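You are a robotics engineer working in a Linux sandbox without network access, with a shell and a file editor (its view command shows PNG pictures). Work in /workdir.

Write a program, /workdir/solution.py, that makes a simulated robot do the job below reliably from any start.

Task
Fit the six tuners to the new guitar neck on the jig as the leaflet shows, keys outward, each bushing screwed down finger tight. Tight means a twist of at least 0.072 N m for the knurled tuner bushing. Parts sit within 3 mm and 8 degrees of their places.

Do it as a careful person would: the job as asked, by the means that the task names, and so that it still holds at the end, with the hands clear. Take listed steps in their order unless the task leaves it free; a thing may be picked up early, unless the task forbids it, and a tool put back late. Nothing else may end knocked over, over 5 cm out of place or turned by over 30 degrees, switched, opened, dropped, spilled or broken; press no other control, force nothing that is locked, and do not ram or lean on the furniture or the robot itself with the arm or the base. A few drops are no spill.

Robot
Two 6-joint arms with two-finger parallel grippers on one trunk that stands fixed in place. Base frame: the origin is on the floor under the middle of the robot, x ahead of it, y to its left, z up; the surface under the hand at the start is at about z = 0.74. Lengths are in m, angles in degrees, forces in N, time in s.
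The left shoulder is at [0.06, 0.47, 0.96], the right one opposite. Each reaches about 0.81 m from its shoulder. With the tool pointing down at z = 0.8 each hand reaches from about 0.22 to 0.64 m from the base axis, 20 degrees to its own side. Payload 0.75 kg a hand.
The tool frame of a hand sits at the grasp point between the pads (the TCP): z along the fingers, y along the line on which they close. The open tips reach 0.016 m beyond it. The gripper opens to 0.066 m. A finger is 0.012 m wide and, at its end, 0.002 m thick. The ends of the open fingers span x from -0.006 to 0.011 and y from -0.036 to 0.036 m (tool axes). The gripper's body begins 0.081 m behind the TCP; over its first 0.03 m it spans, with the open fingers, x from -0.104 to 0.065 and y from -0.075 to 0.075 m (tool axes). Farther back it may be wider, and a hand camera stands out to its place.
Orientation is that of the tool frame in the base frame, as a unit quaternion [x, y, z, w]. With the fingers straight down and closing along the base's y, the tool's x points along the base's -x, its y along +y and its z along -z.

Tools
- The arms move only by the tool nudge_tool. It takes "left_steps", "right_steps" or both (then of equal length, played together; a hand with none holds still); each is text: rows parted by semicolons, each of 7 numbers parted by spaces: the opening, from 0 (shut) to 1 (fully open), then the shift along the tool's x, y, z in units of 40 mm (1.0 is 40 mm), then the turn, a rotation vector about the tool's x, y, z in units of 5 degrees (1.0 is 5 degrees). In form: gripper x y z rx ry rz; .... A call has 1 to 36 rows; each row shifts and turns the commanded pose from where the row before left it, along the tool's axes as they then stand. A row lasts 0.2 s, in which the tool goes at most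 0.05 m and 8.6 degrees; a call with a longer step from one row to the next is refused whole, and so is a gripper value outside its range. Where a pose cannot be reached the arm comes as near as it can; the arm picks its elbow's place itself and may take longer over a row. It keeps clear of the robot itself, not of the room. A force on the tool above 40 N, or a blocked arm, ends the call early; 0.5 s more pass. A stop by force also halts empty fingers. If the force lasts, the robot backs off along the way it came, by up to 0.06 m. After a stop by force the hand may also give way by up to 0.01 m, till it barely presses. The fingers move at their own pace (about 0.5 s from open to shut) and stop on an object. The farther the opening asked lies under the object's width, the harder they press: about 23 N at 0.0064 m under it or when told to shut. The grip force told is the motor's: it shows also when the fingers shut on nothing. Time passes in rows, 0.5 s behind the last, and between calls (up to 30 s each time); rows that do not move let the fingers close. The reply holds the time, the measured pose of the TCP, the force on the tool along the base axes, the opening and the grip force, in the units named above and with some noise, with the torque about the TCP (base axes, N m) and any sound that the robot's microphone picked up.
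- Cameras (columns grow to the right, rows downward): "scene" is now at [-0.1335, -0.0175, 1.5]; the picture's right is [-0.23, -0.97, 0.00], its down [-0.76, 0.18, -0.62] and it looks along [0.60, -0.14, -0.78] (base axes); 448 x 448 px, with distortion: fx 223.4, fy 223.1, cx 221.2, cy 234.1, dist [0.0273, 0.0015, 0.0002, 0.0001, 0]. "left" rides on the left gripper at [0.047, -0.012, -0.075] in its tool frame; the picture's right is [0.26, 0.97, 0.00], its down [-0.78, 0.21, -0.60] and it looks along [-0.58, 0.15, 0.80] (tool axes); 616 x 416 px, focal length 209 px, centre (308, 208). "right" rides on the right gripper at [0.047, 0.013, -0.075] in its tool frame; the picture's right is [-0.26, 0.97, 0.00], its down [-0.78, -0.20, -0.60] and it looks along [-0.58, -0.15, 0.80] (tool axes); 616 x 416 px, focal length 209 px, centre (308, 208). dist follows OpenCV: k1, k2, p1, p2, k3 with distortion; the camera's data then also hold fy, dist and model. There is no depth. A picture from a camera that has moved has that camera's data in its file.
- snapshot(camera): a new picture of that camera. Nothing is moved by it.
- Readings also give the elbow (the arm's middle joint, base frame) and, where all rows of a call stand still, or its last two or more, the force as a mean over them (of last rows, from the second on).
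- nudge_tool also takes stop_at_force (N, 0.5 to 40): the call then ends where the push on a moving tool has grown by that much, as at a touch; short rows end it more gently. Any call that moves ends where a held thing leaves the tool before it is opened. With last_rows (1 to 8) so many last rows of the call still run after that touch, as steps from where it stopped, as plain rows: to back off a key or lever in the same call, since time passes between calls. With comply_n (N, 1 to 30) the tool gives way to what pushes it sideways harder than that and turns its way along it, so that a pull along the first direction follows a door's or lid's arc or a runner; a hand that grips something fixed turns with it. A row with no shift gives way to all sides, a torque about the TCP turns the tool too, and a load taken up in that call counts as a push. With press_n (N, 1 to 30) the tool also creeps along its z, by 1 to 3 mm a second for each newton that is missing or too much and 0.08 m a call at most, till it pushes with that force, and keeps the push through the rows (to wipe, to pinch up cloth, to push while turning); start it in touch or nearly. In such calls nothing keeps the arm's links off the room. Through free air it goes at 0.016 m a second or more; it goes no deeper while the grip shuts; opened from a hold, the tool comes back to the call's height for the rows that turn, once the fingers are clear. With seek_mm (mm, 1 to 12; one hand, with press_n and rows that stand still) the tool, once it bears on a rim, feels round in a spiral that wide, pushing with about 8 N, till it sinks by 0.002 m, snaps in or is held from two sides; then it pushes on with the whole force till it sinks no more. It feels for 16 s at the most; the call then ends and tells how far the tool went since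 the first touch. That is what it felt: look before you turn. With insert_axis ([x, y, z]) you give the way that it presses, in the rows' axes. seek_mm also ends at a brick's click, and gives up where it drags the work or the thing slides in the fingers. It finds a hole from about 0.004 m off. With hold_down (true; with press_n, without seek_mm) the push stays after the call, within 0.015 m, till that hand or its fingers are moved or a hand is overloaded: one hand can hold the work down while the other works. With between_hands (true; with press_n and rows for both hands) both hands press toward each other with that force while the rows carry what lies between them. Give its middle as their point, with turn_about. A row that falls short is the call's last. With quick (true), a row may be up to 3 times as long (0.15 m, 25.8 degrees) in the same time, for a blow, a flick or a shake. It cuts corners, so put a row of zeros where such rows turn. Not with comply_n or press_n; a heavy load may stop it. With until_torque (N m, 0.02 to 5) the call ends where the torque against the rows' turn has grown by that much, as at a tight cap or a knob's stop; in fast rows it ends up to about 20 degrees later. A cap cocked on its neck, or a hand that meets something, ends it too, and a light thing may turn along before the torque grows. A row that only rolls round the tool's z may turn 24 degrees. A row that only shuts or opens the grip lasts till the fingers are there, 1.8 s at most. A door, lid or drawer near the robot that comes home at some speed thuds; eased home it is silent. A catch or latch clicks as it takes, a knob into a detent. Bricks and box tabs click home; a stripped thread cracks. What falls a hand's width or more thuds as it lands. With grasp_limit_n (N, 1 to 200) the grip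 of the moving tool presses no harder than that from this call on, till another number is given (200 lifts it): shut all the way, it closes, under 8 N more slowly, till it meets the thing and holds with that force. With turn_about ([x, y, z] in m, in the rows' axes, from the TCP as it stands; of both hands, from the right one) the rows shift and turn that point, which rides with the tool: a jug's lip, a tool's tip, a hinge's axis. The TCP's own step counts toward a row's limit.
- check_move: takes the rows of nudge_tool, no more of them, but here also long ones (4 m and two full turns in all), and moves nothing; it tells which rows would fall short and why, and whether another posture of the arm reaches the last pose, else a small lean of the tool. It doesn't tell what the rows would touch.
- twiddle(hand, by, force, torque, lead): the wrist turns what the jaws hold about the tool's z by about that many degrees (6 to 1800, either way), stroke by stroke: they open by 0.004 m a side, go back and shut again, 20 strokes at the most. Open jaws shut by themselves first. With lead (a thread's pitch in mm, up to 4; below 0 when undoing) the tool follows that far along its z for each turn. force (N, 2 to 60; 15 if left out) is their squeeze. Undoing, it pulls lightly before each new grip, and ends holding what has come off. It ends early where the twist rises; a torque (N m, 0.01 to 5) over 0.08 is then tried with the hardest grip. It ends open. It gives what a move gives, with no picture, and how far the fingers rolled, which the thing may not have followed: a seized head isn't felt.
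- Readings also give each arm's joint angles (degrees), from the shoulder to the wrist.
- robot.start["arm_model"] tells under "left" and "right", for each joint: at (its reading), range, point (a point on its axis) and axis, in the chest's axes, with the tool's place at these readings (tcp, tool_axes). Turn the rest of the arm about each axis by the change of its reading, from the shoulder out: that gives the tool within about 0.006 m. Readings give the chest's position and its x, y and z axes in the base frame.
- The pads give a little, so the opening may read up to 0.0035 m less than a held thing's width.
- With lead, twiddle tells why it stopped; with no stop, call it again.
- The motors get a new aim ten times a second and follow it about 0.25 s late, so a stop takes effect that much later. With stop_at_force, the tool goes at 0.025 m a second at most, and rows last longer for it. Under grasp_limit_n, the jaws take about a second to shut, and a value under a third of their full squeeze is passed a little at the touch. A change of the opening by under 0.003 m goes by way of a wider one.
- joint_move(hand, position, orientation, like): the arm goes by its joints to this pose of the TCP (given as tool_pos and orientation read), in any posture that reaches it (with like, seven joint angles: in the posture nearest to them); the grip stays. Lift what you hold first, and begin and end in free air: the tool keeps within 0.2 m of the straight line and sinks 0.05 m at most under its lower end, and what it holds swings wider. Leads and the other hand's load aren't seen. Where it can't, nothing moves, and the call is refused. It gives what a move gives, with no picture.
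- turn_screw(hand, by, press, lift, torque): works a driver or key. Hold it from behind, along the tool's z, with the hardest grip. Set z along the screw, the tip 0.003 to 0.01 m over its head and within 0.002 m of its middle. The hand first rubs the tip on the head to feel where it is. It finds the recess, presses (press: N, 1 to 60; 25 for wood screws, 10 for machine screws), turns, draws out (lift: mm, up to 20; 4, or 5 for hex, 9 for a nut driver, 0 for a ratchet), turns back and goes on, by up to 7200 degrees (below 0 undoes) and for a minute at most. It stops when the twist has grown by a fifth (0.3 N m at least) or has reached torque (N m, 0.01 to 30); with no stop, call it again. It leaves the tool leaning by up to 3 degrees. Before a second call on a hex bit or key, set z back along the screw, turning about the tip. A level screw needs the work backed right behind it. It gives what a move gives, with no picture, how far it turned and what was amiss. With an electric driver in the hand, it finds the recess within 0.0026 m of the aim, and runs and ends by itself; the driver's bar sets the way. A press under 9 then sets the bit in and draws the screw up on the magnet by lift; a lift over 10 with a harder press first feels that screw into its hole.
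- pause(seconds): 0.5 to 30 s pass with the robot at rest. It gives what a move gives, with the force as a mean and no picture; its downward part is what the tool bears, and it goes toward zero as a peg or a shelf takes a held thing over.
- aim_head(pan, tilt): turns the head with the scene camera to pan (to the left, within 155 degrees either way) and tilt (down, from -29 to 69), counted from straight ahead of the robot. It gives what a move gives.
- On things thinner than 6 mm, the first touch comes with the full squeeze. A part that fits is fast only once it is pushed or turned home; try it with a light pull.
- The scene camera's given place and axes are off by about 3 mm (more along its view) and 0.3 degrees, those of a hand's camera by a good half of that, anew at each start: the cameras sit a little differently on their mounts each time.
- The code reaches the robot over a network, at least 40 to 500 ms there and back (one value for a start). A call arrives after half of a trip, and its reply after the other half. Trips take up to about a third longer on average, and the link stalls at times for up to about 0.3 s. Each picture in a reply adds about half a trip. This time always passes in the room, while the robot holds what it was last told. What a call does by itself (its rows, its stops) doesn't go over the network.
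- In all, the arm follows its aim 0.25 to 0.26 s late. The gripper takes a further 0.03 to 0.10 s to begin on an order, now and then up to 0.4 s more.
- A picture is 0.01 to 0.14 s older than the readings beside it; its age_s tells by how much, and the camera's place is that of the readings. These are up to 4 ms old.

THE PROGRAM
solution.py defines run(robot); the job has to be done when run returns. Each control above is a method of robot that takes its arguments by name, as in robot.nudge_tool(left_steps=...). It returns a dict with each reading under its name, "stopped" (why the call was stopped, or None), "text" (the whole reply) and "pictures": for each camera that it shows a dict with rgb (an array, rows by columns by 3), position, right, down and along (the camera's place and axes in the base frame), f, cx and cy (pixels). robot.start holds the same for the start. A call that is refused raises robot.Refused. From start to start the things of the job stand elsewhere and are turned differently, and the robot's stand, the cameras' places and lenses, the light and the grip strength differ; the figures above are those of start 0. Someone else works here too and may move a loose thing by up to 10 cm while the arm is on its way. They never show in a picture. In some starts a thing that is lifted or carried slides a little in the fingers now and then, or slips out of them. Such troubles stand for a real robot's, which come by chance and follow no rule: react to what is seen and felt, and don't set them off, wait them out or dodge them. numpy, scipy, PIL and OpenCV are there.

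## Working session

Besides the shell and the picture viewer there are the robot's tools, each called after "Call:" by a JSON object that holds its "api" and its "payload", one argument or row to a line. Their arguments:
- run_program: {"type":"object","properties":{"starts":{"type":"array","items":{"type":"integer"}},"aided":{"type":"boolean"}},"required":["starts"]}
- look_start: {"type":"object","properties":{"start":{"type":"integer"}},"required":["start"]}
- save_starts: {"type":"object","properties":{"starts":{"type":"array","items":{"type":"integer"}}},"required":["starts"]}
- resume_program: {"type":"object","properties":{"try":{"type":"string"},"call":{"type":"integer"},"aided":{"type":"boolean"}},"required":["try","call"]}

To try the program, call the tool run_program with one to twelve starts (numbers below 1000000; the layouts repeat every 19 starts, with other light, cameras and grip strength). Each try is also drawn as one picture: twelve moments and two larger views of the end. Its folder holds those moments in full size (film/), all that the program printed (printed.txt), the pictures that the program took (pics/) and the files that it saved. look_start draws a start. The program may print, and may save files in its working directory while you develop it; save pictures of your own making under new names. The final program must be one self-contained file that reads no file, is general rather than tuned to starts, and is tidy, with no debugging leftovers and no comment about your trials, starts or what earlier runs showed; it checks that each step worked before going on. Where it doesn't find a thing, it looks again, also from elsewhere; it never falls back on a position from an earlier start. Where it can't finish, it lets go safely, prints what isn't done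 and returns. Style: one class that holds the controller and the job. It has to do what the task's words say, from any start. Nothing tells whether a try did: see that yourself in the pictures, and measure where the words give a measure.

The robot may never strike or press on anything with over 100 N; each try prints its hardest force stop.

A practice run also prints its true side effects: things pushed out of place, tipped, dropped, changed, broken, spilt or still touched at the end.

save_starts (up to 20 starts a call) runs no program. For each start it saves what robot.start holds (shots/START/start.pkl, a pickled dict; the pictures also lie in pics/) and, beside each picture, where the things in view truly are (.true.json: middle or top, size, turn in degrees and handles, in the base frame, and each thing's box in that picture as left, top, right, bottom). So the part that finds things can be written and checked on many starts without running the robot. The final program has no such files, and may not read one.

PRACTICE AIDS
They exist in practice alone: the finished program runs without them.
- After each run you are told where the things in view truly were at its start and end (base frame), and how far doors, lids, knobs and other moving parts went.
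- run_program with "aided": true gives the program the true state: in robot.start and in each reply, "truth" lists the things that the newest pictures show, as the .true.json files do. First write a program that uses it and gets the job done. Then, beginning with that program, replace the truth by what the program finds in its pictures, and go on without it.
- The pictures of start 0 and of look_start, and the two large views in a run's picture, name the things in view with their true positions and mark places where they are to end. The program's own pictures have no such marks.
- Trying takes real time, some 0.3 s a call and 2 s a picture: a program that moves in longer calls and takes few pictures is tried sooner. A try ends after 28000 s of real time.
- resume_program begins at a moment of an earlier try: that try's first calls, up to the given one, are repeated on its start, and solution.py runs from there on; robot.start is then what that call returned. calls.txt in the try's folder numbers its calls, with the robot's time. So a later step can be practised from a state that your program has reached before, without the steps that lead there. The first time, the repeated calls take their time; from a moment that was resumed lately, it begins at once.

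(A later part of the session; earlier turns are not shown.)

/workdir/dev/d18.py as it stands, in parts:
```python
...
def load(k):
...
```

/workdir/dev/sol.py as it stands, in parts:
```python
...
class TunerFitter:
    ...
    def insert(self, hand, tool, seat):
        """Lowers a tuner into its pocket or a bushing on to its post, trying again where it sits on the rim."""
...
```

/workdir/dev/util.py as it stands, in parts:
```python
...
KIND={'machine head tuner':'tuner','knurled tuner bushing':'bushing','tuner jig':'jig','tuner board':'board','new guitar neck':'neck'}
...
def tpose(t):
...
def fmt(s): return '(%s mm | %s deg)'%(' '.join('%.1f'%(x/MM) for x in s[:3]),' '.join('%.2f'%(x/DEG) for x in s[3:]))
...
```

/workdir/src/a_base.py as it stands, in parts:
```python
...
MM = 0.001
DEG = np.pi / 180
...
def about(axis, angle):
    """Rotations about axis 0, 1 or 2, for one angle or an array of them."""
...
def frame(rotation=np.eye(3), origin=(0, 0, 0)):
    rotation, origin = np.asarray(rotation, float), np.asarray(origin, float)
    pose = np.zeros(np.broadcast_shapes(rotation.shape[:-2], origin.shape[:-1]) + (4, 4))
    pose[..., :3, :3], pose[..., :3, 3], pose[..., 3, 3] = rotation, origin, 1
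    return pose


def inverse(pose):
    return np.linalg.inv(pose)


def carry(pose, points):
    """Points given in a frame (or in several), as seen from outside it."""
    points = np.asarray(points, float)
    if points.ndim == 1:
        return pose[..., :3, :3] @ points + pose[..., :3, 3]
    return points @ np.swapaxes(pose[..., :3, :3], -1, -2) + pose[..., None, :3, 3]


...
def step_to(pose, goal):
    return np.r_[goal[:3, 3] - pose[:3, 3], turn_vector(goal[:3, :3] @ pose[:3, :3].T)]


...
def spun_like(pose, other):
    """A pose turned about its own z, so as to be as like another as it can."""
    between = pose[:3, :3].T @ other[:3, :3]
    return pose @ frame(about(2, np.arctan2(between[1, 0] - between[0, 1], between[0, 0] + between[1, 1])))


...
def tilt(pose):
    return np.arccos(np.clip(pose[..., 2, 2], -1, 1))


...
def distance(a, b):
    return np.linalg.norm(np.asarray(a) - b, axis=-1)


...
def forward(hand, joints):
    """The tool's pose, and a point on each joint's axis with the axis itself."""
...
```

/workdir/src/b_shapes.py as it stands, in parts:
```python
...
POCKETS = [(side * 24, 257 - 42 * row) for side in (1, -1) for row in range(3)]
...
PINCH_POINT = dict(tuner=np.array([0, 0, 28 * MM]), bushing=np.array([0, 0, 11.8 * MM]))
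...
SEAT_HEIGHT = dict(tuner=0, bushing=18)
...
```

```bash
cd /workdir/dev; cat > /tmp/a.py <<'E'
import sys; sys.path.insert(0,'/workdir/dev')
from util import *
D=pickle.load(open('/workdir/runs/022_start64/views.pkl','rb'))
for v in D['views']:
    if 46<=v['number']<=79 and v.get('held'):
        k,p,s=v['parts'][v['held'][0]]
        T=[t for t in v['truth'] if KIND.get(t['name'])=='tuner']; t=min(T,key=lambda t:distance(t['centre'],p[:3,3]))
        J=[t for t in v['truth'] if KIND.get(t['name'])=='jig']
        seat=v['marks']['jig']@frame(origin=np.array([24,257,21])*MM)
        print(v['number'],fmt(step_to(seat,p)),t['centre'],t['yaw'],t['tilt'],t['foot_top_z'],'w%.1f'%(v['width']/MM),J and (J[0]['centre'],J[0]['yaw']),fmt(step_to(frame(),v['marks']['jig'])),{k:round(a,2) for k,a in v['agreement'].items()})
E
python /tmp/a.py; cd ..; grep "arrive\| sink " runs/022_start64/log.txt | awk '$1>=98 && $1<=130' | sed 's/  */ /g'; grep "MISHAP" runs/022_start64/log.txt
```

```text
47 (-249.8 137.6 -3.4 mm | -0.54 0.77 113.49 deg) [0.265, 0.083, 0.779] 23.0 1 [0.758, 0.799] w4.7 [] (495.8 -322.7 740.0 mm | -0.00 0.00 0.08 deg) {'board': 0.97}
49 (0.6 -0.3 13.5 mm | 0.08 -1.70 -1.26 deg) [0.534, -0.068, 0.794] -91.0 1 [0.773, 0.814] w4.7 ([0.495, -0.325, 0.759], -90.0) (495.5 -322.7 740.0 mm | -0.00 0.00 0.05 deg) {'jig': 0.74, 'board': 0.98}
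50 (-0.5 0.3 1.9 mm | -0.02 -1.14 0.51 deg) [0.533, -0.067, 0.781] -90.0 1 [0.76, 0.802] w4.7 ([0.495, -0.325, 0.759], -90.0) (495.6 -322.8 740.0 mm | -0.00 0.00 0.04 deg) {'jig': 0.74, 'board': 0.94}
52 (-1.9 -0.2 8.5 mm | -0.03 -0.62 0.61 deg) [0.532, -0.068, 0.788] -90.0 2 [0.768, 0.809] w4.7 ([0.495, -0.325, 0.759], -90.0) (495.5 -322.7 740.0 mm | -0.00 0.00 0.06 deg) {'jig': 0.73, 'board': 0.95}
53 (-0.5 1.0 5.3 mm | 0.68 -0.13 -0.41 deg) [0.534, -0.067, 0.784] -91.0 2 [0.763, 0.806] w4.7 ([0.495, -0.325, 0.759], -90.0) (495.8 -322.5 740.0 mm | -0.00 0.00 0.08 deg) {'jig': 0.72, 'board': 0.95}
55 (-2.5 0.2 11.0 mm | -0.02 0.78 -0.53 deg) [0.532, -0.067, 0.792] -91.0 3 [0.77, 0.813] w4.7 ([0.495, -0.325, 0.759], -90.0) (495.8 -322.5 740.0 mm | -0.00 0.00 0.10 deg) {'jig': 0.71, 'board': 0.97}
56 (-0.6 0.7 2.6 mm | 0.35 -1.21 0.36 deg) [0.533, -0.067, 0.781] -90.0 2 [0.76, 0.802] w4.7 ([0.495, -0.325, 0.759], -90.0) (495.9 -322.5 740.0 mm | -0.00 0.00 0.10 deg) {'jig': 0.73, 'board': 0.95}
58 (-1.6 -0.4 8.6 mm | -0.22 0.23 0.15 deg) [0.533, -0.068, 0.789] -90.0 2 [0.768, 0.81] w4.7 ([0.495, -0.325, 0.759], -90.0) (495.8 -322.6 740.0 mm | -0.00 0.00 0.12 deg) {'jig': 0.72, 'board': 0.96}
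59 (-0.6 0.6 5.2 mm | 0.48 -0.12 -0.15 deg) [0.533, -0.067, 0.784] -90.0 2 [0.763, 0.805] w4.9 ([0.495, -0.325, 0.759], -90.0) (495.9 -322.4 740.0 mm | -0.00 0.00 0.13 deg) {'jig': 0.72, 'board': 0.94}
61 (-2.1 -1.0 10.9 mm | 0.34 0.60 0.14 deg) [0.532, -0.069, 0.791] -90.0 2 [0.77, 0.812] w4.7 ([0.495, -0.325, 0.759], -90.0) (495.9 -322.5 740.0 mm | -0.00 0.00 0.13 deg) {'jig': 0.73, 'board': 0.98}
62 (-0.5 1.5 5.7 mm | 0.64 -0.90 0.28 deg) [0.533, -0.067, 0.785] -90.0 1 [0.764, 0.806] w4.7 ([0.495, -0.325, 0.759], -90.0) (496.0 -322.5 740.0 mm | -0.00 0.00 0.14 deg) {'jig': 0.7, 'board': 0.96}
64 (-0.8 0.3 13.4 mm | -0.53 -0.47 0.04 deg) [0.533, -0.067, 0.793] -90.0 2 [0.772, 0.814] w4.7 ([0.495, -0.325, 0.759], -90.0) (495.9 -322.5 740.0 mm | -0.00 0.00 0.14 deg) {'jig': 0.72, 'board': 0.96}
65 (-0.4 0.9 5.2 mm | 0.35 -0.02 -0.28 deg) [0.533, -0.067, 0.784] -90.0 2 [0.763, 0.805] w4.7 ([0.495, -0.325, 0.759], -90.0) (496.0 -322.5 740.0 mm | -0.00 0.00 0.15 deg) {'jig': 0.73, 'board': 0.96}
67 (-0.7 -0.1 12.9 mm | -0.08 0.16 -0.51 deg) [0.533, -0.068, 0.793] -90.0 2 [0.771, 0.814] w4.7 ([0.495, -0.325, 0.759], -90.0) (495.9 -322.5 740.0 mm | -0.00 0.00 0.15 deg) {'jig': 0.73, 'board': 0.92}
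68 (0.2 1.3 5.6 mm | 1.24 -0.46 0.15 deg) [0.533, -0.067, 0.785] -90.0 2 [0.764, 0.806] w4.7 ([0.495, -0.325, 0.759], -90.0) (495.6 -322.5 740.0 mm | -0.00 0.00 0.12 deg) {'jig': 0.72, 'board': 0.95}
70 (-0.6 0.2 12.0 mm | 0.07 0.07 -0.53 deg) [0.533, -0.067, 0.792] -90.0 2 [0.771, 0.813] w4.7 ([0.495, -0.325, 0.759], -90.0) (495.6 -322.6 740.0 mm | -0.00 0.00 0.14 deg) {'jig': 0.72, 'board': 0.92}
71 (-1.2 -0.4 2.6 mm | 0.52 -1.50 0.08 deg) [0.532, -0.068, 0.781] -90.0 2 [0.76, 0.802] w4.7 ([0.495, -0.325, 0.759], -90.0) (495.6 -322.6 740.0 mm | -0.00 0.00 0.12 deg) {'jig': 0.73, 'board': 0.94}
76 (-19.5 -205.0 19.5 mm | 0.49 0.27 0.29 deg) [0.513, -0.273, 0.801] -90.0 0 [0.781, 0.822] w4.4 ([0.495, -0.325, 0.759], -90.0) (495.1 -322.9 740.0 mm | -0.00 0.00 0.12 deg) {'neck': 0.9, 'jig': 0.97}
78 (-1.6 1.7 13.9 mm | -0.42 -0.27 0.16 deg) [0.53, -0.066, 0.795] -89.0 1 [0.774, 0.815] w4.4 ([0.495, -0.325, 0.759], -90.0) (495.0 -323.0 740.0 mm | -0.00 0.00 0.12 deg) {'jig': 0.72, 'board': 1.0}
 102 313 669 arrive right [272 74 785]/20 -> [ 0.7 -0.3 0.4] 
 102 313 669 sink right 0.008239
 111 326 686 arrive right [519 -66 801]/18 -> [-0.8 0.6 -1.1] 
 113 328 688 arrive right [519 -66 801]/18 -> [ 0.2 -0.3 0.5] 
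 113 328 688 sink right 0.009528
 120 334 699 arrive right [520 -66 800]/17 -> [-0.3 -0.4 -0.9] 
 122 335 701 arrive right [520 -66 800]/17 -> [0.6 0.7 0.6] 
 124 337 703 arrive right [520 -66 800]/17 -> [-0.1 0.4 0.5] 
 124 337 703 sink right 0.009477
  97  298  657    MISHAP route there is no way to take a tuner to its place
 189  393  810    MISHAP insert a tuner does not go in
 201  413  857    MISHAP route there is no way to take a tuner to its place
 223  443  897    MISHAP route there is no way to take a tuner to its place
 338  622 1176    MISHAP set_down the way is blocked
 388  726 1330    MISHAP route there is no way to take a bushing to its place
 388  726 1340    MISHAP route there is no way to take a bushing to its place
 388  726 1347    MISHAP route there is no way to take a bushing to its place
 388  726 1354    MISHAP route there is no way to take a bushing to its place
 388  726 1356    MISHAP route there is no way to take a bushing to its place
```

```bash
cd /workdir/dev; cat > /tmp/a.py <<'E'
import sys; sys.path.insert(0,'/workdir/dev')
from util import *
for f in sorted(glob.glob('/workdir/runs/019_*/views.pkl')+glob.glob('/workdir/runs/022_*/views.pkl')):
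    D=pickle.load(open(f,'rb')); out=[]; last=None
    for v in D['views']:
        if v.get('held') and v['truth']:
            k,p,s=v['parts'][v['held'][0]]
            T=[t for t in v['truth'] if KIND.get(t['name'])==k]
            if not T or tilt(p)>10*DEG: continue
            t=min(T,key=lambda t:distance(t['centre'],p[:3,3]))
            if distance(t['centre'],p[:3,3])>.04: continue
            c=carry(p,np.array([13.5,0,20.5] if k=='tuner' else [0,0,7.5])*MM)
            if v['held'][0]!=last: out.append('| %s%d:'%(k[0],180-tilt(v['tool'])/DEG))
            last=v['held'][0]
            out.append('%.1f'%((c[2]-t['centre'][2])/MM))
    print(f.split('/')[-2][-2:],' '.join(out)[:330])
E
python /tmp/a.py
```

```text
38 | t45: -0.3 -0.6 | t27: -2.5 0.8 | t27: -1.1 0.2 | t34: -1.1 -0.0 | t27: -0.4 0.7 | t34: -0.5 -1.0
39 | t41: 0.4 -0.4 -1.6 -1.1 | t45: -0.2 -1.0 | t0: -0.9 -1.4 -1.4 0.1 | t27: -2.0 -1.5 -1.9 -2.5 -1.6 -1.6 | t40: -0.2 -0.9 | t9: -0.8 -1.3 -1.1 -0.8
40 | t40: 1.8 -0.1 -0.3 | t45: 0.3 -0.2 | t9: 1.2 -0.1 -3.5 0.3 -0.8 -2.1 | t35: -1.0 -0.0 | t40: -0.8 | t27: -0.3 0.2 -1.7 1.1
41 | t40: 0.4 -0.4 | t34: -0.0 0.0 | t9: 0.2 0.1 0.1 0.3 | t34: 0.5 2.6 -0.3 -0.2 | t10: 1.0 0.4 0.1 | t47: -1.7 -1.5 0.4 -0.4
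42 | t46: -1.0 -0.5 | t50: 0.4 0.6 1.8 -0.2 | t0: -6.7 -4.1 -1.3 1.3 | t34: -0.9 -0.7 | t41: -0.8 | t35: -0.4 -2.2 -2.2 0.2
43 | t45: -0.4 -0.9 | t50: -1.2 -1.6 | t9: -0.1 0.4 -0.1 0.3 0.4 -0.3 | t33: -0.9 | t52: 0.2 -0.0 -0.7 -0.6 0.4 -0.0 -0.9 -0.4 -1.7 -0.8 -0.7 | t45: -0.1 -0.3 -0.5 -1.2 -0.9 -1.0
44 | t46: -1.1 -0.9 | t55: -0.0 -0.4 | t27: -0.1 -0.3 -1.1 0.0 | t35: -2.1 0.8 | t45: -1.0 -0.4 | t41: -1.0 -1.2 -1.3 0.7
46 | t41: -0.6 -0.5 | t55: -0.7 -1.6 -0.6 -1.0 -1.0 -0.1 | t51: -0.5 | t34: -0.3 -0.4 | t41: -1.3 0.0 -0.6 | t35: 0.8 0.6 -0.9 -0.9 -0.3 -1.3
47 | t27: -1.2 1.2 | t34: -0.6 0.5 | t40: -0.4 -0.3 | t19: 0.4 0.1 | t34: 0.0 | t54: -3.4
49 | t27: -0.2 0.3 | t34: -0.5 1.0 | t40: -0.5 0.9 | t19: -0.8 -0.0 | t27: -0.2 0.5 | t27: 0.2 0.2 -0.6 -1.3
52 | t34: 0.5 0.7 | t45: 1.0 -0.3 | t50: 1.2 0.1 | t28: 1.0 0.5 | t50: 0.0 | t41: 0.0 0.2 -0.1 0.1 0.2 0.3 0.3 -0.1 1.5 1.8 1.4 0.5 0.4 0.3 -0.0 -2.7 0.5 | t40: 0.6 -0.4
54 | t45: -0.1 0.2 | t55: 0.5 -0.8 | t47: -2.3 | t34: -1.6 -0.6 | t45: -0.4 -0.5 | t0: -0.2 0.1 -0.2 0.2
57 | t46: 0.1 -0.4 | t20: -3.4 1.4 | b52: 0.8 -0.1 0.2 0.1 -0.1 1.5 0.1 1.0 | b41: 0.8 1.4 0.5 -0.0 0.5
61 | t39: -0.5 | t41: 0.8 0.4 | b60: -1.4 -0.9 -0.6 -0.9 -1.7 -1.0 -1.2 -1.0 -2.7 -0.8 -1.8 -0.8 -0.5 -0.8 -1.6 -0.6 | b40: -0.6 -0.4 -1.1 -2.3 -1.0 -3.5 -1.2 -1.9 -1.1 -2.3 -1.1 -1.2 -1.0 -2.0 -0.9 -2.3 -0.6 | b27: -0.5 0.9 0.5
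63 | t46: 0.3 0.0 | t51: 1.1 0.1 | b59: 1.5 1.2 | b50: 1.3 0.3 0.6
64 | t19: -1.0 1.3 2.6 2.2 2.9 0.3 3.4 1.0 2.7 1.3 2.4 2.0 2.7 1.3 2.2 1.4 3.4 | t20: -0.1 0.5 | t40: 0.2 0.2 | b49: 0.3 0.3 | b9: -3.5 -2.6 -2.9
65 | t9: -1.7 -1.0 -0.1 | t40: -0.3 -0.5 1.5 | b59: -2.2 -1.3 | b34: -0.4 0.1 1.2 | b34: -0.7 0.1 0.1
66 | t27: -2.9 2.6 | t34: 0.1
67 | t2: -1.5 -1.6 -0.3 | t19: -1.2 0.3 | b28: -0.0 2.2 0.1 | b10: -0.9 1.4 0.9
69 | t27: -0.7 1.3 | t27: -2.6 -0.2 | b50: -0.1 0.3 | b27: -0.2 0.4 0.4
70 | t30: -3.3 0.0 -0.9 | t49: -1.1 -0.9 -0.6 -0.6 -1.9 -1.1 -0.9 | b44: -0.2 0.7 | b19: -0.0 3.4 0.8
72 | t34: -1.4 0.6 | t50: -1.0 | b47: 0.8 0.4 | b19: -0.9 0.8 0.8 -0.1 0.9 0.5 0.9
73 | t44: -1.2 -2.7 -1.1 | t50: -1.2 -1.6 -0.7 -0.7 | b58: -0.4 0.2 | b27: 0.5 1.1 3.0 0.6 1.5 0.6 1.3 0.3 0.4 -0.0 0.4 -0.2 0.7
74 | t34: -0.9 0.1 | t38: -0.3 | b35: 0.4 -0.8 0.0 | b19: -1.1 1.5 0.6
```

```bash
cd /workdir/dev; cat > /tmp/a.py <<'E'
import sys; sys.path.insert(0,'/workdir/dev')
from util import *
A={'nudge_tool':[],'joint_move':[]}
for f in sorted(glob.glob('/workdir/runs/022_*/views.pkl')):
    D=pickle.load(open(f,'rb')); out=[]; last=None
    R={c:(n,k,r) for c,n,k,r in D['replies']}
    vs=D['views']
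    for v in vs:
        if v['camera']=='scene': continue
        # call index of this view: the last reply before
        cs=[c for c in R if c<v['call']]
        if not cs: continue
        h=v['camera']
        best=None
        c=max(cs); n,k,r=R[c]
        if not (h+'_steps' in k or k.get('hand')==h): continue
        d=forward(h,v['joints'])[0][:3,3]-np.array(r[h+'_tool_pos'])
        A[n].append(d/MM)
        if '64' in f and 47<=v['number']<=71: print(v['number'],c,n,d/MM)
for n in A: a=np.array(A[n]); print(n,len(a),a.mean(0),a.std(0),np.percentile(np.linalg.norm(a,axis=1),[50,90,99]))
E
python /tmp/a.py; cat ../src/c_vision.py | sed -n 1,150p
```

```text
47 107 nudge_tool [-243.406  139.586  -10.548]
48 107 nudge_tool [ 0.107  0.293 -0.017]
49 114 joint_move [-0.208 -0.524 11.864]
50 116 nudge_tool [ 1.632  0.653 -6.805]
51 116 nudge_tool [-0.065 -0.257  0.295]
52 125 joint_move [-1.936 -1.728  4.03 ]
53 127 nudge_tool [ 2.347  0.704 -6.043]
54 127 nudge_tool [-0.062 -0.202  0.265]
55 138 joint_move [-1.607 -0.204 10.93 ]
56 140 nudge_tool [ 1.275  0.603 -7.173]
57 140 nudge_tool [ 0.347 -0.075  0.752]
58 145 joint_move [-0.618 -0.848  4.793]
59 147 nudge_tool [ 1.633  1.498 -6.299]
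60 147 nudge_tool [ 0.312 -0.024  0.301]
61 158 joint_move [-0.841 -2.393  6.554]
62 160 nudge_tool [ 1.148  0.504 -8.186]
63 160 nudge_tool [ 0.087 -0.044  0.305]
64 167 joint_move [-0.684 -0.318  8.839]
65 169 nudge_tool [ 0.439  0.74  -7.832]
66 169 nudge_tool [-0.152 -0.193 -0.059]
67 174 joint_move [-0.623 -1.166  7.875]
68 176 nudge_tool [ 0.338  0.919 -6.918]
69 176 nudge_tool [ 0.203 -0.119  0.483]
70 187 joint_move [ 1.045  0.717 10.833]
71 187 joint_move [ 0.071 -0.003 -0.196]
nudge_tool 984 [-5.622  8.436  4.294] [71.539 93.993 32.767] [ 27.175 240.297 383.857]
joint_move 214 [0.028 0.886 3.924] [ 5.791 17.889  7.848] [ 1.313 13.638 17.038]

# ---------------------------------------------------------------- pictures

TEMPLATE_PITCH, TEMPLATE_SIZE = dict(tuner=2 * MM, bushing=1 * MM), 44


def make_view(picture):
    """A picture with its camera's data and an empty mask of what is hidden in it."""
    axes = np.array([picture["right"], picture["down"], picture["along"]], float).T
    left, _, right = np.linalg.svd(axes)
    image = np.asarray(picture["rgb"], np.float32)
    return Record(image=image, pose=frame(left @ right, picture["position"]),
                  focal=picture["f"], centre=np.array([picture["cx"], picture["cy"]]) - 0.5,
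                  hidden=np.zeros(image.shape[:2], np.uint8))


def project(view, points):
    local = (points - view.pose[:3, 3]) @ view.pose[:3, :3]
    return local[..., :2] * (view.focal / np.maximum(local[..., 2:], 1e-3)) + view.centre


def pixel_indices(view, poses, points):
    """Where the points of a shape fall in the flattened picture, for each of many poses."""
    lens = np.array([[view.focal, 0, view.centre[0] + 0.5, 0], [0, view.focal, view.centre[1] + 0.5, 0], [0, 0, 1, 0]])
    matrices = (lens @ inverse(view.pose) @ poses).astype(np.float32).swapaxes(0, 1)
    column, row, depth = matrices @ np.c_[points, np.ones(len(points))].T.astype(np.float32)
    scale, (height, width) = 1 / np.maximum(depth, 1e-3), view.hidden.shape
    return np.clip(row * scale, 0, height - 1).astype(np.int32) * width + np.clip(column * scale, 0, width - 1).astype(np.int32)


def rays(view, pixels):
    flat = (np.asarray(pixels, float) - view.centre) / view.focal
    return np.concatenate([flat, np.ones(flat.shape[:-1] + (1,))], -1) @ view.pose[:3, :3].T


def sample(image, pixels):
    """The image's values at a two-dimensional array of pixel positions."""
    return cv2.remap(image, np.clip(pixels, -9, 9999).astype(np.float32), None, cv2.INTER_LINEAR,
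                     borderMode=cv2.BORDER_REPLICATE)


def shows(view, pixels, hidden=None):
    hidden = view.hidden if hidden is None else hidden
    height, width = hidden.shape
    column, row = np.moveaxis(np.clip(pixels, 0, (width - 1, height - 1)).round().astype(int), -1, 0)
    return (column > 1) & (column < width - 2) & (row > 1) & (row < height - 2) & (hidden[row, column] == 0)


def paint(canvas, view, blocks, pose, value=None, grow=0):
    """Fills the pixels that blocks cover, with a value or with their material."""
    eye, along = view.pose[:3, 3], view.pose[:3, 2]
    for item in blocks:
        corners = carry(pose, item.corners)
        depth = (corners - eye) @ along - 5 * MM
        if depth.min() < 0:
            near, far = lattice(np.flatnonzero(depth < 0), np.flatnonzero(depth >= 0)).T
            share = (depth[far] / (depth[far] - depth[near]))[:, None]
            corners = np.vstack([corners[depth >= 0], corners[far] + share * (corners[near] - corners[far])])
        if len(corners):
            hull = cv2.convexHull((project(view, corners) * 8).astype(np.int32))
            colour = int(item.stuff if value is None else value)
            cv2.fillConvexPoly(canvas, hull, colour, shift=3)
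            if grow:
                cv2.polylines(canvas, [hull], True, colour, 2 * grow, shift=3)


def tones(image):
    """Log of red to green, of blue to green, and of brightness."""
    red, green, blue = np.moveaxis(np.log(image + 6), -1, 0)
    return np.stack([red - green, blue - green, green], -1)


def find_edges(view, edges, pose, reach, hidden=None):
    """Seeks a shape's edges in a picture, up to a number of pixels from where a pose puts them.

    Gives for each edge point its place, how its pixel moves with it, how far off the
    edge was found, and how distinct that edge is.
    """
    points = carry(pose, edges.points)
    pixels = project(view, points)
    seen = shows(view, pixels, hidden)
    edges, points, pixels = some(edges, seen), points[seen], pixels[seen]
    if not len(points):
        return Record(points=points, rates=points, misses=np.zeros(0), strength=np.zeros(0), stuff=edges.stuff)
    moves = (project(view, points[:, None] + 1e-5 * np.eye(3)) - pixels[:, None]) / 1e-5
    along = unit(np.einsum("nk,nkp->np", edges.tangents @ pose[:3, :3].T, moves))
    across = along[:, ::-1] * (-1, 1)
    rates = np.einsum("nkp,np->nk", moves, across)
    flip = np.sign((rates * (edges.outward @ pose[:3, :3].T)).sum(1))[:, None]
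    across, rates = across * flip, rates * flip
    offsets = np.arange(-reach - 1, reach + 1.01, 0.5)
    line = pixels[:, None] + offsets[:, None] * across[:, None]
    profile = sum(sample(view.image, line + k * along[:, None]) for k in (-0.8, 0, 0.8)) / 3
    fall = profile[:, :-2] - profile[:, 2:]
    level = profile[:, 1:-1] + 12
    brighter = (fall / level).mean(2, keepdims=True)
    colour = np.linalg.norm(fall - brighter * level, axis=2) * 2
    change = np.hypot(fall.mean(2), colour)
    blend = CONTRAST[edges.stuff] * edges.border[:, None]
    change = np.where(blend.any(1)[:, None], np.einsum("nlc,nc->nl", fall, blend), change)
    offsets, inner = offsets[2:-2], change[:, 1:-1]
    peaks = (inner >= change[:, :-2]) & (inner >= change[:, 2:]) & (inner > 0)
    contrast = inner / np.sqrt(level[:, 1:-1].mean(2) * 100)
    best = np.where(peaks, np.sqrt(abs(contrast)) * np.exp(-0.5 * (offsets / reach) ** 2), 0).argmax(1)
    each = np.arange(len(best))
    before, peak, after = (change[each, best + k] for k in range(3))
    between = 0.25 * (before - after) / np.minimum(before - 2 * peak + after, -1e-6)
    return Record(points=points, rates=rates, misses=offsets[best] + np.clip(between, -0.25, 0.25),
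                  strength=np.clip(contrast[each, best] * peaks[each, best] / 0.08 - 0.25, 0, 1), stuff=edges.stuff)


def edge_rows(found, pivot):
    """How the found edges' pixels move with a step of the shape about a pivot."""
    return np.hstack([found.rates, np.cross(found.points - pivot, found.rates)])


def edge_weights(found, reach, worth=50):
    """Weights that favour distinct, near edges and count them as so many separate ones at most."""
    weights = found.strength / (1 + (found.misses / max(reach / 3, 0.45)) ** 2) ** 2
    return weights * min(1, worth / max(weights.sum(), 1)) / max(0.35, reach / 6) ** 2


def agreement(found):
    """The share of a shape's edge points that lie on an edge of the picture."""
    return float(np.mean(found.strength * np.exp(-0.5 * (found.misses / 0.7) ** 2))) if len(found.misses) else 0.0


def surface_points(body, generator, count=700):
    """Points over a shape and round it, as seen from above, with their materials."""
    points = generator.uniform(body.corners.min(0) - 0.03, body.corners.max(0) + 0.03, (count, 3)) * (1, 1, 0)
    eye = np.array([0, 0, 100.0])
    first, stuff = cast(body, eye, points)
    points[:, 2] = np.where(np.isfinite(first), (1 - first) * eye[2], body.corners[:, 2].max() / 2)
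    for mark in body.patches:
        stuff[(points @ mark.normals[:-2].T < mark.offsets[:-2]).all(1)] = mark.stuff
    return points, stuff


def resemblance(shades, stuff):
    """How much tones look like a material, be the picture dull or vivid."""
    scale = np.float32((8, 8, 1.8))
    colour, shades = scale * np.float32(COLOURS[stuff]), scale * shades
    vividness = np.clip(shades @ colour / (colour @ colour + 1e-6), 0.6, 1.3)
    return np.exp(-((shades - vividness[..., None] * colour) ** 2 @ np.ones(3, np.float32)))


def likeness(view, grey):
    """For each material, how well each pixel speaks for it; zero where hidden."""
    shades = tones(cv2.GaussianBlur(view.image, (0, 0), 0.8)) - np.float32(grey)
    maps = np.zeros((13,) + view.hidden.shape, np.float32)
```

```bash
cd /workdir/dev; cat > ins.py <<'E'
import sys; sys.path.insert(0,'/workdir/dev')
from util import *
run,a,b=sys.argv[1],int(sys.argv[2]),int(sys.argv[3])
D=pickle.load(open('/workdir/runs/%s/views.pkl'%run,'rb'))
for v in D['views']:
    if a<=v['number']<=b and v.get('held'):
        k,p,s=v['parts'][v['held'][0]]
        T=[t for t in v['truth'] if KIND.get(t['name'])==k]
        if not T: continue
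        t=min(T,key=lambda t:distance(t['centre'],p[:3,3]))
        seats=[v['marks']['jig']@frame(about(2,np.pi*(x<0)),np.array([x,y,21+SEAT_HEIGHT[k]])*MM) for x,y in POCKETS]
        seat=min(seats,key=lambda q:distance(q[:3,3],p[:3,3]))
        U=[u for u in v['truth'] if KIND.get(u['name'])=='tuner']; u=min(U,key=lambda u:distance(tpose(u)[:3,3],seat[:3,3])) if U else None
        rel=(tpose(t)[:3,3]-tpose(u)[:3,3])/MM if u and k=='bushing' else ''
        g=inverse(v['tool'])@p
        print(v['number'],fmt(step_to(spun_like(seat,p) if k=='bushing' else seat,p)),t['centre'],t['tilt'],t['foot_top_z'],'true rel',rel,'w%.1f'%(v['width']/MM),'pinch',(carry(g,PINCH_POINT[k])/MM).round(1),{k[0]:round(a,2) for k,a in v['agreement'].items()})
E
grep -n "insert\|MISHAP" ../runs/022_start61/log.txt | cut -c1-120; grep "measure_grip" ../runs/022_start61/log.txt | awk '{print $1,$6}' | tr '\n' ' '; python ins.py 022_start61 60 140
```

```text
89:  85  246  528   insert left [617  39 798]/40 0
111: 100  264  558    MISHAP route there is no way to take a tuner to its place
123: 110  283  575   insert right [569 -47 799]/41 5
242: 220  459  896   insert left [607  41 808]/61 0
316: 295  531 1010    MISHAP insert a bushing does not go in
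351: 318  578 1071   insert left [613  41 810]/41 0
448: 404  667 1204   insert right [569 -48 812]/29 5
85 view37 87 view38 88 view39 96 view40 110 view43 112 view44 113 view45 123 view46 204 view75 206 view76 220 view78 222 view79 223 view80 231 view81 233 view82 234 view83 240 view84 242 view85 243 view86 247 view87 249 view88 250 view89 258 view90 260 view91 261 view92 267 view93 269 view94 270 view95 276 view96 278 view97 279 view98 287 view99 289 view100 290 view101 294 view102 318 view107 320 view108 321 view109 327 view110 329 view111 330 view112 336 view113 338 view114 339 view115 343 view116 345 view117 346 view118 350 view119 352 view120 353 view121 361 view122 363 view123 364 view124 372 view125 374 view126 375 view127 379 view128 381 view129 382 view130 386 view131 404 view134 406 view135 407 view136 415 view137 75 (-61.8 91.3 -12.5 mm | 89.47 -0.07 -0.00 deg) [0.507, 0.117, 0.768] 90 [0.757, 0.779] true rel [-111.5   85.    -4. ] w13.7 pinch [ 5.2  1.  16. ] {'b': 0.99, 'n': 0.65, 'j': 0.83}
76 (-92.0 357.6 -16.4 mm | -64.10 64.98 -0.00 deg) [0.484, 0.396, 0.763] 91 [0.752, 0.774] true rel [-134.5  364.    -9. ] w66.0 pinch [ 4.4 -0.2 15.7] {}
78 (-93.0 358.3 -12.2 mm | -67.26 69.27 -0.00 deg) [0.484, 0.398, 0.768] 90 [0.757, 0.778] true rel [-134.5  366.    -4. ] w13.7 pinch [ 3.2 -0.2 15.2] {'b': 1.0}
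80 (-4.5 -3.1 33.2 mm | -2.24 -6.64 0.00 deg) [0.611, 0.03, 0.821] 7 [0.812, 0.829] true rel [-7.5 -2.  51. ] w13.7 pinch [ 3.7  0.7 14.4] {'n': 0.77, 'b': 0.99}
81 (0.8 -1.4 21.6 mm | -0.23 -0.82 0.00 deg) [0.616, 0.031, 0.809] 1 [0.801, 0.817] true rel [-3.5 -1.  40. ] w13.7 pinch [ 3.1  0.8 14.5] {'n': 0.71, 'b': 0.99}
83 (-0.9 -0.2 29.9 mm | -0.48 -0.44 0.00 deg) [0.615, 0.033, 0.817] 1 [0.81, 0.825] true rel [-4.5  1.  49. ] w13.7 pinch [ 3.   0.5 14.7] {'n': 0.69, 'b': 0.99}
84 (1.0 -1.5 21.6 mm | -0.11 -1.27 0.00 deg) [0.617, 0.031, 0.809] 1 [0.801, 0.817] true rel [-2.5 -1.  40. ] w13.7 pinch [ 3.5  0.7 14. ] {'n': 0.72, 'b': 0.99}
86 (1.0 -1.6 29.8 mm | -0.21 -0.63 0.00 deg) [0.617, 0.031, 0.818] 1 [0.81, 0.825] true rel [-2.5 -1.  49. ] w13.7 pinch [ 3.6  0.5 14.6] {'n': 0.73, 'b': 0.99}
87 (0.6 -1.4 21.5 mm | 0.08 -0.28 0.00 deg) [0.617, 0.031, 0.809] 1 [0.801, 0.817] true rel [-2.5 -1.  40. ] w13.7 pinch [ 3.6  0.6 14.1] {'n': 0.71, 'b': 1.0}
89 (-0.3 -1.0 28.3 mm | 0.45 0.11 -0.00 deg) [0.616, 0.031, 0.816] 2 [0.809, 0.824] true rel [-3.5 -1.  48. ] w13.7 pinch [ 3.8  0.9 14.8] {'n': 0.72, 'b': 0.99}
90 (0.1 -2.0 21.5 mm | -0.29 -0.88 0.00 deg) [0.617, 0.03, 0.809] 1 [0.801, 0.817] true rel [-2.5 -2.  40. ] w13.7 pinch [ 3.6  0.6 13.9] {'n': 0.71, 'b': 1.0}
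92 (-0.2 -0.7 24.8 mm | 0.44 0.28 -0.00 deg) [0.616, 0.031, 0.814] 2 [0.806, 0.822] true rel [-3.5 -1.  45. ] w13.7 pinch [ 4.9  0.9 15.1] {'n': 0.69, 'b': 0.98}
93 (-0.0 -1.1 21.7 mm | -0.37 -0.36 0.00 deg) [0.617, 0.031, 0.809] 2 [0.801, 0.817] true rel [-2.5 -1.  40. ] w13.7 pinch [ 3.6  0.6 13.7] {'n': 0.72, 'b': 0.99}
95 (-0.9 -2.8 27.7 mm | -0.54 0.09 0.00 deg) [0.615, 0.029, 0.816] 2 [0.808, 0.824] true rel [-4.5 -3.  47. ] w13.7 pinch [ 3.7  1.  14.8] {'n': 0.69, 'b': 0.99}
96 (-0.3 -0.7 21.7 mm | -0.02 0.26 -0.00 deg) [0.617, 0.031, 0.809] 1 [0.801, 0.817] true rel [-2.5 -1.  40. ] w13.7 pinch [ 3.6  0.9 13.8] {'n': 0.71, 'b': 0.97}
98 (-0.3 -0.7 30.0 mm | -0.23 -0.11 0.00 deg) [0.616, 0.032, 0.817] 2 [0.81, 0.825] true rel [-3.5  0.  49. ] w13.7 pinch [ 3.1  0.3 14.5] {'n': 0.71, 'b': 0.99}
99 (1.4 -0.7 21.7 mm | 0.08 -0.87 0.00 deg) [0.618, 0.032, 0.809] 1 [0.801, 0.816] true rel [-1.5  0.  40. ] w13.7 pinch [ 3.2  0.5 13.8] {'n': 0.72, 'b': 0.99}
101 (2.0 0.1 25.9 mm | 0.19 0.02 -0.00 deg) [0.618, 0.032, 0.814] 2 [0.806, 0.822] true rel [-0.5  0.  45. ] w13.7 pinch [ 4.1  0.8 14.9] {'n': 0.72, 'b': 0.98}
102 (1.5 -2.2 21.9 mm | -0.43 -0.36 0.00 deg) [0.618, 0.03, 0.809] 2 [0.801, 0.817] true rel [-0.5 -2.  40. ] w13.7 pinch [ 3.3  0.7 13.6] {'n': 0.71, 'b': 0.99}
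107 (15.7 254.8 -5.1 mm | 0.31 0.37 -0.00 deg) [0.634, 0.287, 0.782] 0 [0.774, 0.789] true rel [ 15.5 255.   13. ] w14.2 pinch [ 2.7  0.1 14.5] {'b': 1.0}
109 (-2.6 -0.7 28.1 mm | -0.10 0.35 -0.00 deg) [0.614, 0.032, 0.815] 1 [0.808, 0.823] true rel [-4.5  0.  47. ] w14.2 pinch [ 2.9  0.6 14.5] {'j': 0.66, 'n': 0.7, 'b': 0.99}
110 (0.6 -0.4 21.4 mm | 0.11 -0.68 0.00 deg) [0.617, 0.032, 0.809] 0 [0.801, 0.816] true rel [-1.5  0.  40. ] w14.2 pinch [ 3.   1.  14.6] {'j': 0.63, 'n': 0.68}
112 (0.7 -1.8 27.2 mm | 0.12 0.03 -0.00 deg) [0.617, 0.03, 0.816] 0 [0.809, 0.824] true rel [-1.5 -2.  48. ] w14.2 pinch [ 3.8  0.7 15.8] {'n': 0.72}
113 (-0.1 -1.5 21.5 mm | -0.14 -0.68 0.00 deg) [0.616, 0.031, 0.809] 0 [0.801, 0.816] true rel [-2.5 -1.  40. ] w14.2 pinch [ 2.9  0.5 14.5] {'j': 0.6, 'n': 0.68, 'b': 0.99}
115 (0.1 -1.5 27.0 mm | -0.00 0.03 -0.00 deg) [0.617, 0.03, 0.817] 0 [0.81, 0.825] true rel [-1.5 -2.  49. ] w14.2 pinch [ 5.2  1.  16.2] {'n': 0.72}
116 (0.4 -1.5 21.3 mm | -0.13 -0.78 0.00 deg) [0.617, 0.031, 0.809] 0 [0.801, 0.816] true rel [-1.5 -1.  40. ] w14.2 pinch [ 3.   0.9 14.6] {'j': 0.62, 'n': 0.69}
118 (-0.6 -0.8 28.6 mm | -0.01 -0.12 0.00 deg) [0.616, 0.031, 0.817] 0 [0.81, 0.825] true rel [-2.502 -1.236 49.   ] w14.2 pinch [ 3.5  1.  15.5] {'n': 0.71, 'b': 0.99}
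119 (-0.6 0.5 21.4 mm | 0.28 0.07 -0.00 deg) [0.616, 0.032, 0.809] 0 [0.801, 0.816] true rel [-3.502 -0.236 40.   ] w14.2 pinch [ 3.2  0.8 14.2] {'j': 0.62, 'n': 0.68, 'b': 0.99}
121 (-1.0 -0.3 27.2 mm | 0.42 0.07 -0.00 deg) [0.616, 0.032, 0.816] 0 [0.809, 0.824] true rel [-3.502 -0.236 48.   ] w14.2 pinch [ 3.9  1.  15.7] {'j': 0.73, 'n': 0.71, 'b': 0.99}
122 (0.7 -1.2 21.4 mm | -0.11 -0.53 0.00 deg) [0.617, 0.031, 0.809] 0 [0.801, 0.816] true rel [-2.502 -1.236 40.   ] w14.2 pinch [ 3.   0.8 14.4] {'j': 0.64, 'n': 0.67}
124 (-0.1 -3.1 33.3 mm | -0.46 -0.46 0.00 deg) [0.617, 0.029, 0.821] 1 [0.814, 0.829] true rel [-2.502 -3.236 53.   ] w14.2 pinch [ 3.2  0.7 15.2] {'n': 0.71}
125 (0.8 -1.6 21.5 mm | 0.10 -0.47 0.00 deg) [0.618, 0.031, 0.809] 0 [0.801, 0.816] true rel [-1.502 -1.236 40.   ] w14.2 pinch [ 2.9  0.5 14.4] {'j': 0.55, 'n': 0.68}
127 (-0.6 -1.7 28.5 mm | -0.02 0.01 -0.00 deg) [0.616, 0.031, 0.817] 0 [0.81, 0.825] true rel [-3.502 -1.236 49.   ] w14.2 pinch [ 3.7  0.6 15.5] {'n': 0.71}
128 (-1.0 -0.2 21.6 mm | -0.11 -0.66 0.00 deg) [0.616, 0.032, 0.809] 0 [0.801, 0.816] true rel [-3.502 -0.236 40.   ] w14.2 pinch [ 3.2  0.8 13.9] {'j': 0.65, 'n': 0.67, 'b': 0.99}
130 (-0.5 -0.2 27.2 mm | -0.15 -0.26 0.00 deg) [0.616, 0.032, 0.816] 0 [0.808, 0.824] true rel [-3.502 -0.236 47.   ] w14.1 pinch [ 3.8  0.9 15.4] {'n': 0.72, 'b': 0.99}
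131 (1.8 0.3 17.9 mm | 0.29 0.11 -0.00 deg) [0.619, 0.032, 0.805] 0 [0.797, 0.812] true rel [-0.502 -0.236 36.   ] w65.9 pinch [ 2.9  0.8 13.8] {'j': 0.55, 'n': 0.67, 'b': 1.0}
134 (-205.4 -9.3 -19.0 mm | -1.28 0.07 0.00 deg) [0.365, -0.06, 0.768] 0 [0.761, 0.776] true rel [-206.5   -8.     0. ] w14.0 pinch [ 6.   0.2 13.2] {'j': 0.5, 'b': 0.98, 'n': 0.87}
136 (0.2 -3.1 30.4 mm | 0.70 -0.06 -0.00 deg) [0.572, -0.055, 0.816] 1 [0.808, 0.823] true rel [ 0.5 -3.  47. ] w14.0 pinch [ 6.2  0.4 10.7] {'j': 0.52, 'b': 0.99, 'n': 0.77}
137 (0.1 -0.8 15.0 mm | -0.62 -0.20 0.00 deg) [0.571, -0.052, 0.801] 1 [0.793, 0.809] true rel [-0.5  0.  32. ] w65.7 pinch [ 6.6  0.3 11.4] {'j': 0.53, 'b': 0.99, 'n': 0.72}
```

```bash
cd /workdir/dev; cat > /tmp/a.py <<'E'
import sys; sys.path.insert(0,'/workdir/dev')
from util import *
run=sys.argv[1]
D=pickle.load(open('/workdir/runs/%s/views.pkl'%run,'rb'))
for v in D['views']:
    if int(sys.argv[2])<=v['number']<=int(sys.argv[3]) and v['truth']:
        m=v['marks']; seat=m['jig']@frame(origin=np.array([0,257,27])*MM)
        t={KIND.get(t['name']):t for t in v['truth']}
        print(v['number'],v['camera'][0],'seat',(seat[:3,3]/MM).round(1),'neck-seat',fmt(step_to(seat,m['neck'])),'board',(m['board'][:3,3]/MM).round(1),[(k,t[k]['centre'][:2],t[k]['yaw']) for k in('jig','neck') if k in t],[u['centre'][:2] for u in v['truth'] if KIND.get(u['name'])=='tuner'],{k[0]:round(a,2) for k,a in v['agreement'].items()})
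E
python /tmp/a.py 022_start61 66 90 | cut -c1-330;python /tmp/a.py 022_start61 130 140 | cut -c1-330
```

```text
67 l seat [594.9  37.5 767. ] neck-seat (-1.7 -0.0 14.3 mm | -0.04 -0.18 0.33 deg) board [523.8 219.5 740. ] [('jig', [0.595, -0.225], -90.0), ('neck', [0.595, -0.237], -90.0)] [[0.632, 0.032], [0.558, -0.052], [0.396, 0.208], [0.423, 0.331], [0.687, 0.232], [0.543, 0.212]] {'f': 0.78, 'j': 0.75, 'n': 0.92}
69 l seat [594.9  37.5 767. ] neck-seat (-1.5 0.4 14.6 mm | -0.11 -0.22 0.39 deg) board [523.7 219.5 740. ] [('jig', [0.595, -0.225], -90.0), ('neck', [0.595, -0.237], -90.0)] [[0.632, 0.032], [0.558, -0.052], [0.396, 0.208], [0.423, 0.331], [0.687, 0.232], [0.543, 0.212]] {'f': 0.78, 'j': 0.72, 'n': 0.91}
71 l seat [594.6  37.6 767. ] neck-seat (0.7 0.6 1.5 mm | 0.08 -0.34 0.11 deg) board [523.7 219.5 740. ] [('jig', [0.595, -0.225], -90.0), ('neck', [0.596, -0.237], -90.0)] [[0.632, 0.032], [0.558, -0.052], [0.396, 0.208], [0.423, 0.331], [0.687, 0.232], [0.543, 0.212]] {'f': 0.77, 'j': 0.75, 'n': 0.86}
72 l seat [594.6  37.5 767. ] neck-seat (1.0 0.4 1.0 mm | 0.15 -0.11 0.15 deg) board [523.7 219.5 740. ] [('jig', [0.595, -0.225], -90.0), ('neck', [0.596, -0.237], -90.0)] [[0.632, 0.032], [0.558, -0.052], [0.396, 0.208], [0.423, 0.331], [0.687, 0.232], [0.543, 0.212]] {'f': 0.89, 'j': 0.82, 'n': 0.86}
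73 r seat [594.6  37.5 767. ] neck-seat (1.0 0.5 1.0 mm | 0.12 -0.04 0.08 deg) board [523.7 219.5 740. ] [('neck', [0.596, -0.237], -90.0)] [[0.632, 0.032], [0.558, -0.052], [0.396, 0.208], [0.423, 0.331], [0.687, 0.232], [0.543, 0.212]] {'f': 0.97, 'n': 0.86, 'j': 0.84}
74 l seat [594.3  37.6 767. ] neck-seat (1.0 0.5 1.1 mm | 0.10 0.15 0.09 deg) board [524.  219.4 740. ] [('jig', [0.595, -0.225], -90.0), ('neck', [0.596, -0.237], -90.0)] [[0.632, 0.032], [0.558, -0.052], [0.396, 0.208], [0.423, 0.331], [0.687, 0.232], [0.543, 0.212]] {'f': 0.88, 'n': 0.65, 'j': 0.81, 'b': 0.95}
75 l seat [594.3  37.6 767. ] neck-seat (1.0 0.6 1.2 mm | 0.12 0.20 0.10 deg) board [524.  219.3 740. ] [('jig', [0.595, -0.225], -90.0), ('neck', [0.596, -0.237], -90.0)] [[0.632, 0.032], [0.558, -0.052], [0.396, 0.209], [0.423, 0.331], [0.687, 0.232], [0.543, 0.212]] {'b': 0.99, 'n': 0.65, 'j': 0.83}
76 l seat [594.3  37.6 767. ] neck-seat (1.0 0.6 1.2 mm | 0.12 0.20 0.10 deg) board [524.  219.3 740. ] [('neck', [0.596, -0.237], -90.0)] [[0.632, 0.032], [0.558, -0.052], [0.396, 0.209], [0.423, 0.331], [0.687, 0.232], [0.543, 0.212]] {}
77 l seat [594.3  37.6 767. ] neck-seat (1.0 0.6 1.2 mm | 0.12 0.21 0.10 deg) board [524.  219.3 740. ] [('jig', [0.595, -0.225], -90.0), ('neck', [0.596, -0.237], -90.0)] [[0.632, 0.032], [0.558, -0.052], [0.396, 0.209], [0.423, 0.331], [0.687, 0.232], [0.543, 0.212]] {'f': 0.92, 'b': 1.0}
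78 l seat [594.3  37.6 767. ] neck-seat (1.0 0.6 1.2 mm | 0.12 0.21 0.10 deg) board [524.  219.3 740. ] [('jig', [0.595, -0.225], -90.0), ('neck', [0.596, -0.237], -90.0)] [[0.632, 0.032], [0.558, -0.052], [0.396, 0.209], [0.423, 0.331], [0.687, 0.232], [0.543, 0.212]] {'b': 1.0}
80 l seat [594.3  37.6 767. ] neck-seat (1.0 0.5 1.1 mm | 0.10 0.19 0.10 deg) board [524.1 219.3 740. ] [('jig', [0.595, -0.225], -90.0), ('neck', [0.596, -0.237], -90.0)] [[0.632, 0.032], [0.558, -0.052], [0.396, 0.209], [0.423, 0.331], [0.687, 0.232], [0.543, 0.212]] {'n': 0.77, 'b': 0.99}
81 l seat [594.4  37.7 767. ] neck-seat (1.0 0.5 1.1 mm | 0.10 0.15 0.10 deg) board [524.1 219.4 740. ] [('jig', [0.595, -0.225], -90.0), ('neck', [0.596, -0.237], -90.0)] [[0.633, 0.032], [0.558, -0.052], [0.396, 0.209], [0.423, 0.331], [0.687, 0.232], [0.543, 0.212]] {'n': 0.71, 'b': 0.99}
83 l seat [594.4  37.6 767. ] neck-seat (1.0 0.5 1.1 mm | 0.10 0.15 0.10 deg) board [524.1 219.4 740. ] [('jig', [0.595, -0.225], -90.0), ('neck', [0.596, -0.237], -90.0)] [[0.633, 0.032], [0.558, -0.052], [0.396, 0.209], [0.423, 0.331], [0.687, 0.232], [0.543, 0.212]] {'n': 0.69, 'b': 0.99}
84 l seat [594.5  37.6 767. ] neck-seat (1.0 0.5 1.1 mm | 0.10 0.14 0.10 deg) board [524.1 219.4 740. ] [('jig', [0.595, -0.225], -90.0), ('neck', [0.596, -0.237], -90.0)] [[0.633, 0.032], [0.558, -0.052], [0.396, 0.209], [0.423, 0.331], [0.687, 0.232], [0.543, 0.212]] {'n': 0.72, 'b': 0.99}
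86 l seat [594.5  37.6 767. ] neck-seat (1.0 0.5 1.1 mm | 0.10 0.14 0.10 deg) board [524.1 219.4 740. ] [('jig', [0.595, -0.225], -90.0), ('neck', [0.596, -0.237], -90.0)] [[0.633, 0.032], [0.558, -0.052], [0.396, 0.209], [0.423, 0.331], [0.687, 0.232], [0.543, 0.212]] {'n': 0.73, 'b': 0.99}
87 l seat [594.5  37.6 767. ] neck-seat (1.0 0.5 1.1 mm | 0.10 0.13 0.10 deg) board [524.1 219.4 740. ] [('jig', [0.595, -0.225], -90.0), ('neck', [0.596, -0.237], -90.0)] [[0.633, 0.032], [0.558, -0.052], [0.396, 0.209], [0.423, 0.331], [0.687, 0.232], [0.543, 0.212]] {'n': 0.71, 'b': 1.0}
89 l seat [594.5  37.6 767. ] neck-seat (1.0 0.5 1.1 mm | 0.10 0.14 0.10 deg) board [524.1 219.4 740. ] [('jig', [0.595, -0.225], -90.0), ('neck', [0.596, -0.237], -90.0)] [[0.633, 0.032], [0.558, -0.052], [0.396, 0.209], [0.423, 0.331], [0.687, 0.232], [0.543, 0.212]] {'n': 0.72, 'b': 0.99}
90 l seat [594.5  37.6 767. ] neck-seat (1.0 0.5 1.1 mm | 0.10 0.13 0.10 deg) board [524.1 219.4 740. ] [('jig', [0.595, -0.225], -90.0), ('neck', [0.596, -0.237], -90.0)] [[0.633, 0.032], [0.558, -0.052], [0.396, 0.209], [0.423, 0.331], [0.687, 0.232], [0.543, 0.212]] {'n': 0.71, 'b': 1.0}
130 l seat [594.5  37.4 767. ] neck-seat (1.0 0.6 1.3 mm | 0.08 0.02 0.11 deg) board [524.2 219.4 740. ] [('jig', [0.595, -0.225], -90.0), ('neck', [0.596, -0.237], -90.0)] [[0.633, 0.032], [0.558, -0.052], [0.396, 0.209], [0.423, 0.331], [0.687, 0.232], [0.543, 0.212]] {'n': 0.72, 'b': 0.99}
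131 l seat [594.4  37.4 767. ] neck-seat (1.0 0.6 1.3 mm | 0.08 0.02 0.11 deg) board [524.2 219.4 740. ] [('jig', [0.595, -0.225], -90.0), ('neck', [0.596, -0.237], -90.0)] [[0.633, 0.032], [0.558, -0.052], [0.396, 0.209], [0.423, 0.331], [0.687, 0.232], [0.543, 0.212]] {'j': 0.55, 'n': 0.67, 'b': 1.0}
132 l seat [594.4  37.4 767. ] neck-seat (1.0 0.6 1.3 mm | 0.08 0.02 0.11 deg) board [524.2 219.4 740. ] [('jig', [0.595, -0.225], -90.0), ('neck', [0.596, -0.237], -90.0)] [[0.633, 0.032], [0.558, -0.052], [0.396, 0.209], [0.423, 0.331], [0.687, 0.232], [0.543, 0.212]] {'f': 0.95, 'n': 0.76}
133 r seat [594.4  37.4 767. ] neck-seat (1.0 0.6 1.3 mm | 0.09 -0.00 0.11 deg) board [524.2 219.4 740. ] [('jig', [0.595, -0.225], -90.0), ('neck', [0.596, -0.237], -90.0)] [[0.633, 0.032], [0.558, -0.052], [0.396, 0.209], [0.423, 0.331], [0.687, 0.232], [0.543, 0.212]] {'f': 0.95, 'b': 0.99, 'j': 0.49, 'n': 0.87}
134 r seat [594.4  37.4 767. ] neck-seat (1.0 0.6 1.3 mm | 0.09 -0.01 0.11 deg) board [524.2 219.4 740. ] [('jig', [0.595, -0.225], -90.0), ('neck', [0.596, -0.237], -90.0)] [[0.633, 0.032], [0.558, -0.052], [0.396, 0.209], [0.423, 0.331], [0.687, 0.232], [0.543, 0.212]] {'j': 0.5, 'b': 0.98, 'n': 0.87}
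136 r seat [594.5  37.3 767. ] neck-seat (1.1 0.5 1.3 mm | 0.11 -0.01 0.11 deg) board [524.3 219.4 740. ] [('jig', [0.595, -0.225], -90.0), ('neck', [0.596, -0.237], -90.0)] [[0.633, 0.032], [0.558, -0.052], [0.396, 0.209], [0.423, 0.331], [0.687, 0.232], [0.543, 0.212]] {'j': 0.52, 'b': 0.99, 'n': 0.77}
137 r seat [594.2  37.2 767. ] neck-seat (1.1 0.5 1.3 mm | 0.12 0.02 0.10 deg) board [524.3 219.4 740. ] [('jig', [0.595, -0.225], -90.0), ('neck', [0.596, -0.237], -90.0)] [[0.633, 0.032], [0.558, -0.052], [0.396, 0.209], [0.423, 0.331], [0.687, 0.232], [0.543, 0.212]] {'j': 0.53, 'b': 0.99, 'n': 0.72}
138 r seat [594.2  37.2 767. ] neck-seat (1.1 0.5 1.3 mm | 0.12 0.02 0.09 deg) board [524.3 219.4 740. ] [('jig', [0.595, -0.225], -90.0), ('neck', [0.596, -0.237], -90.0)] [[0.633, 0.032], [0.558, -0.052], [0.396, 0.209], [0.423, 0.331], [0.687, 0.232], [0.543, 0.212]] {'f': 0.78, 'j': 0.6, 'n': 0.83, 'b': 1.0}
139 r seat [594.1  37.2 767. ] neck-seat (1.2 0.5 1.3 mm | 0.11 0.02 0.08 deg) board [524.3 219.4 740. ] [('jig', [0.595, -0.225], -90.0), ('neck', [0.596, -0.237], -90.0)] [[0.633, 0.032], [0.558, -0.052], [0.396, 0.209], [0.423, 0.331], [0.687, 0.232], [0.543, 0.212]] {'f': 0.96, 'j': 0.51, 'n': 0.67, 'b': 0.99}
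140 r seat [592.6  37.  767. ] neck-seat (1.2 0.6 1.3 mm | 0.12 0.02 0.08 deg) board [524.3 219.4 740. ] [('jig', [0.595, -0.225], -90.0), ('neck', [0.595, -0.237], -90.0)] [[0.632, 0.032], [0.557, -0.051], [0.396, 0.209], [0.423, 0.331], [0.687, 0.232], [0.543, 0.212]] {'f': 0.87, 'j': 0.52, 'n': 0.85, 'b': 0.97}
```

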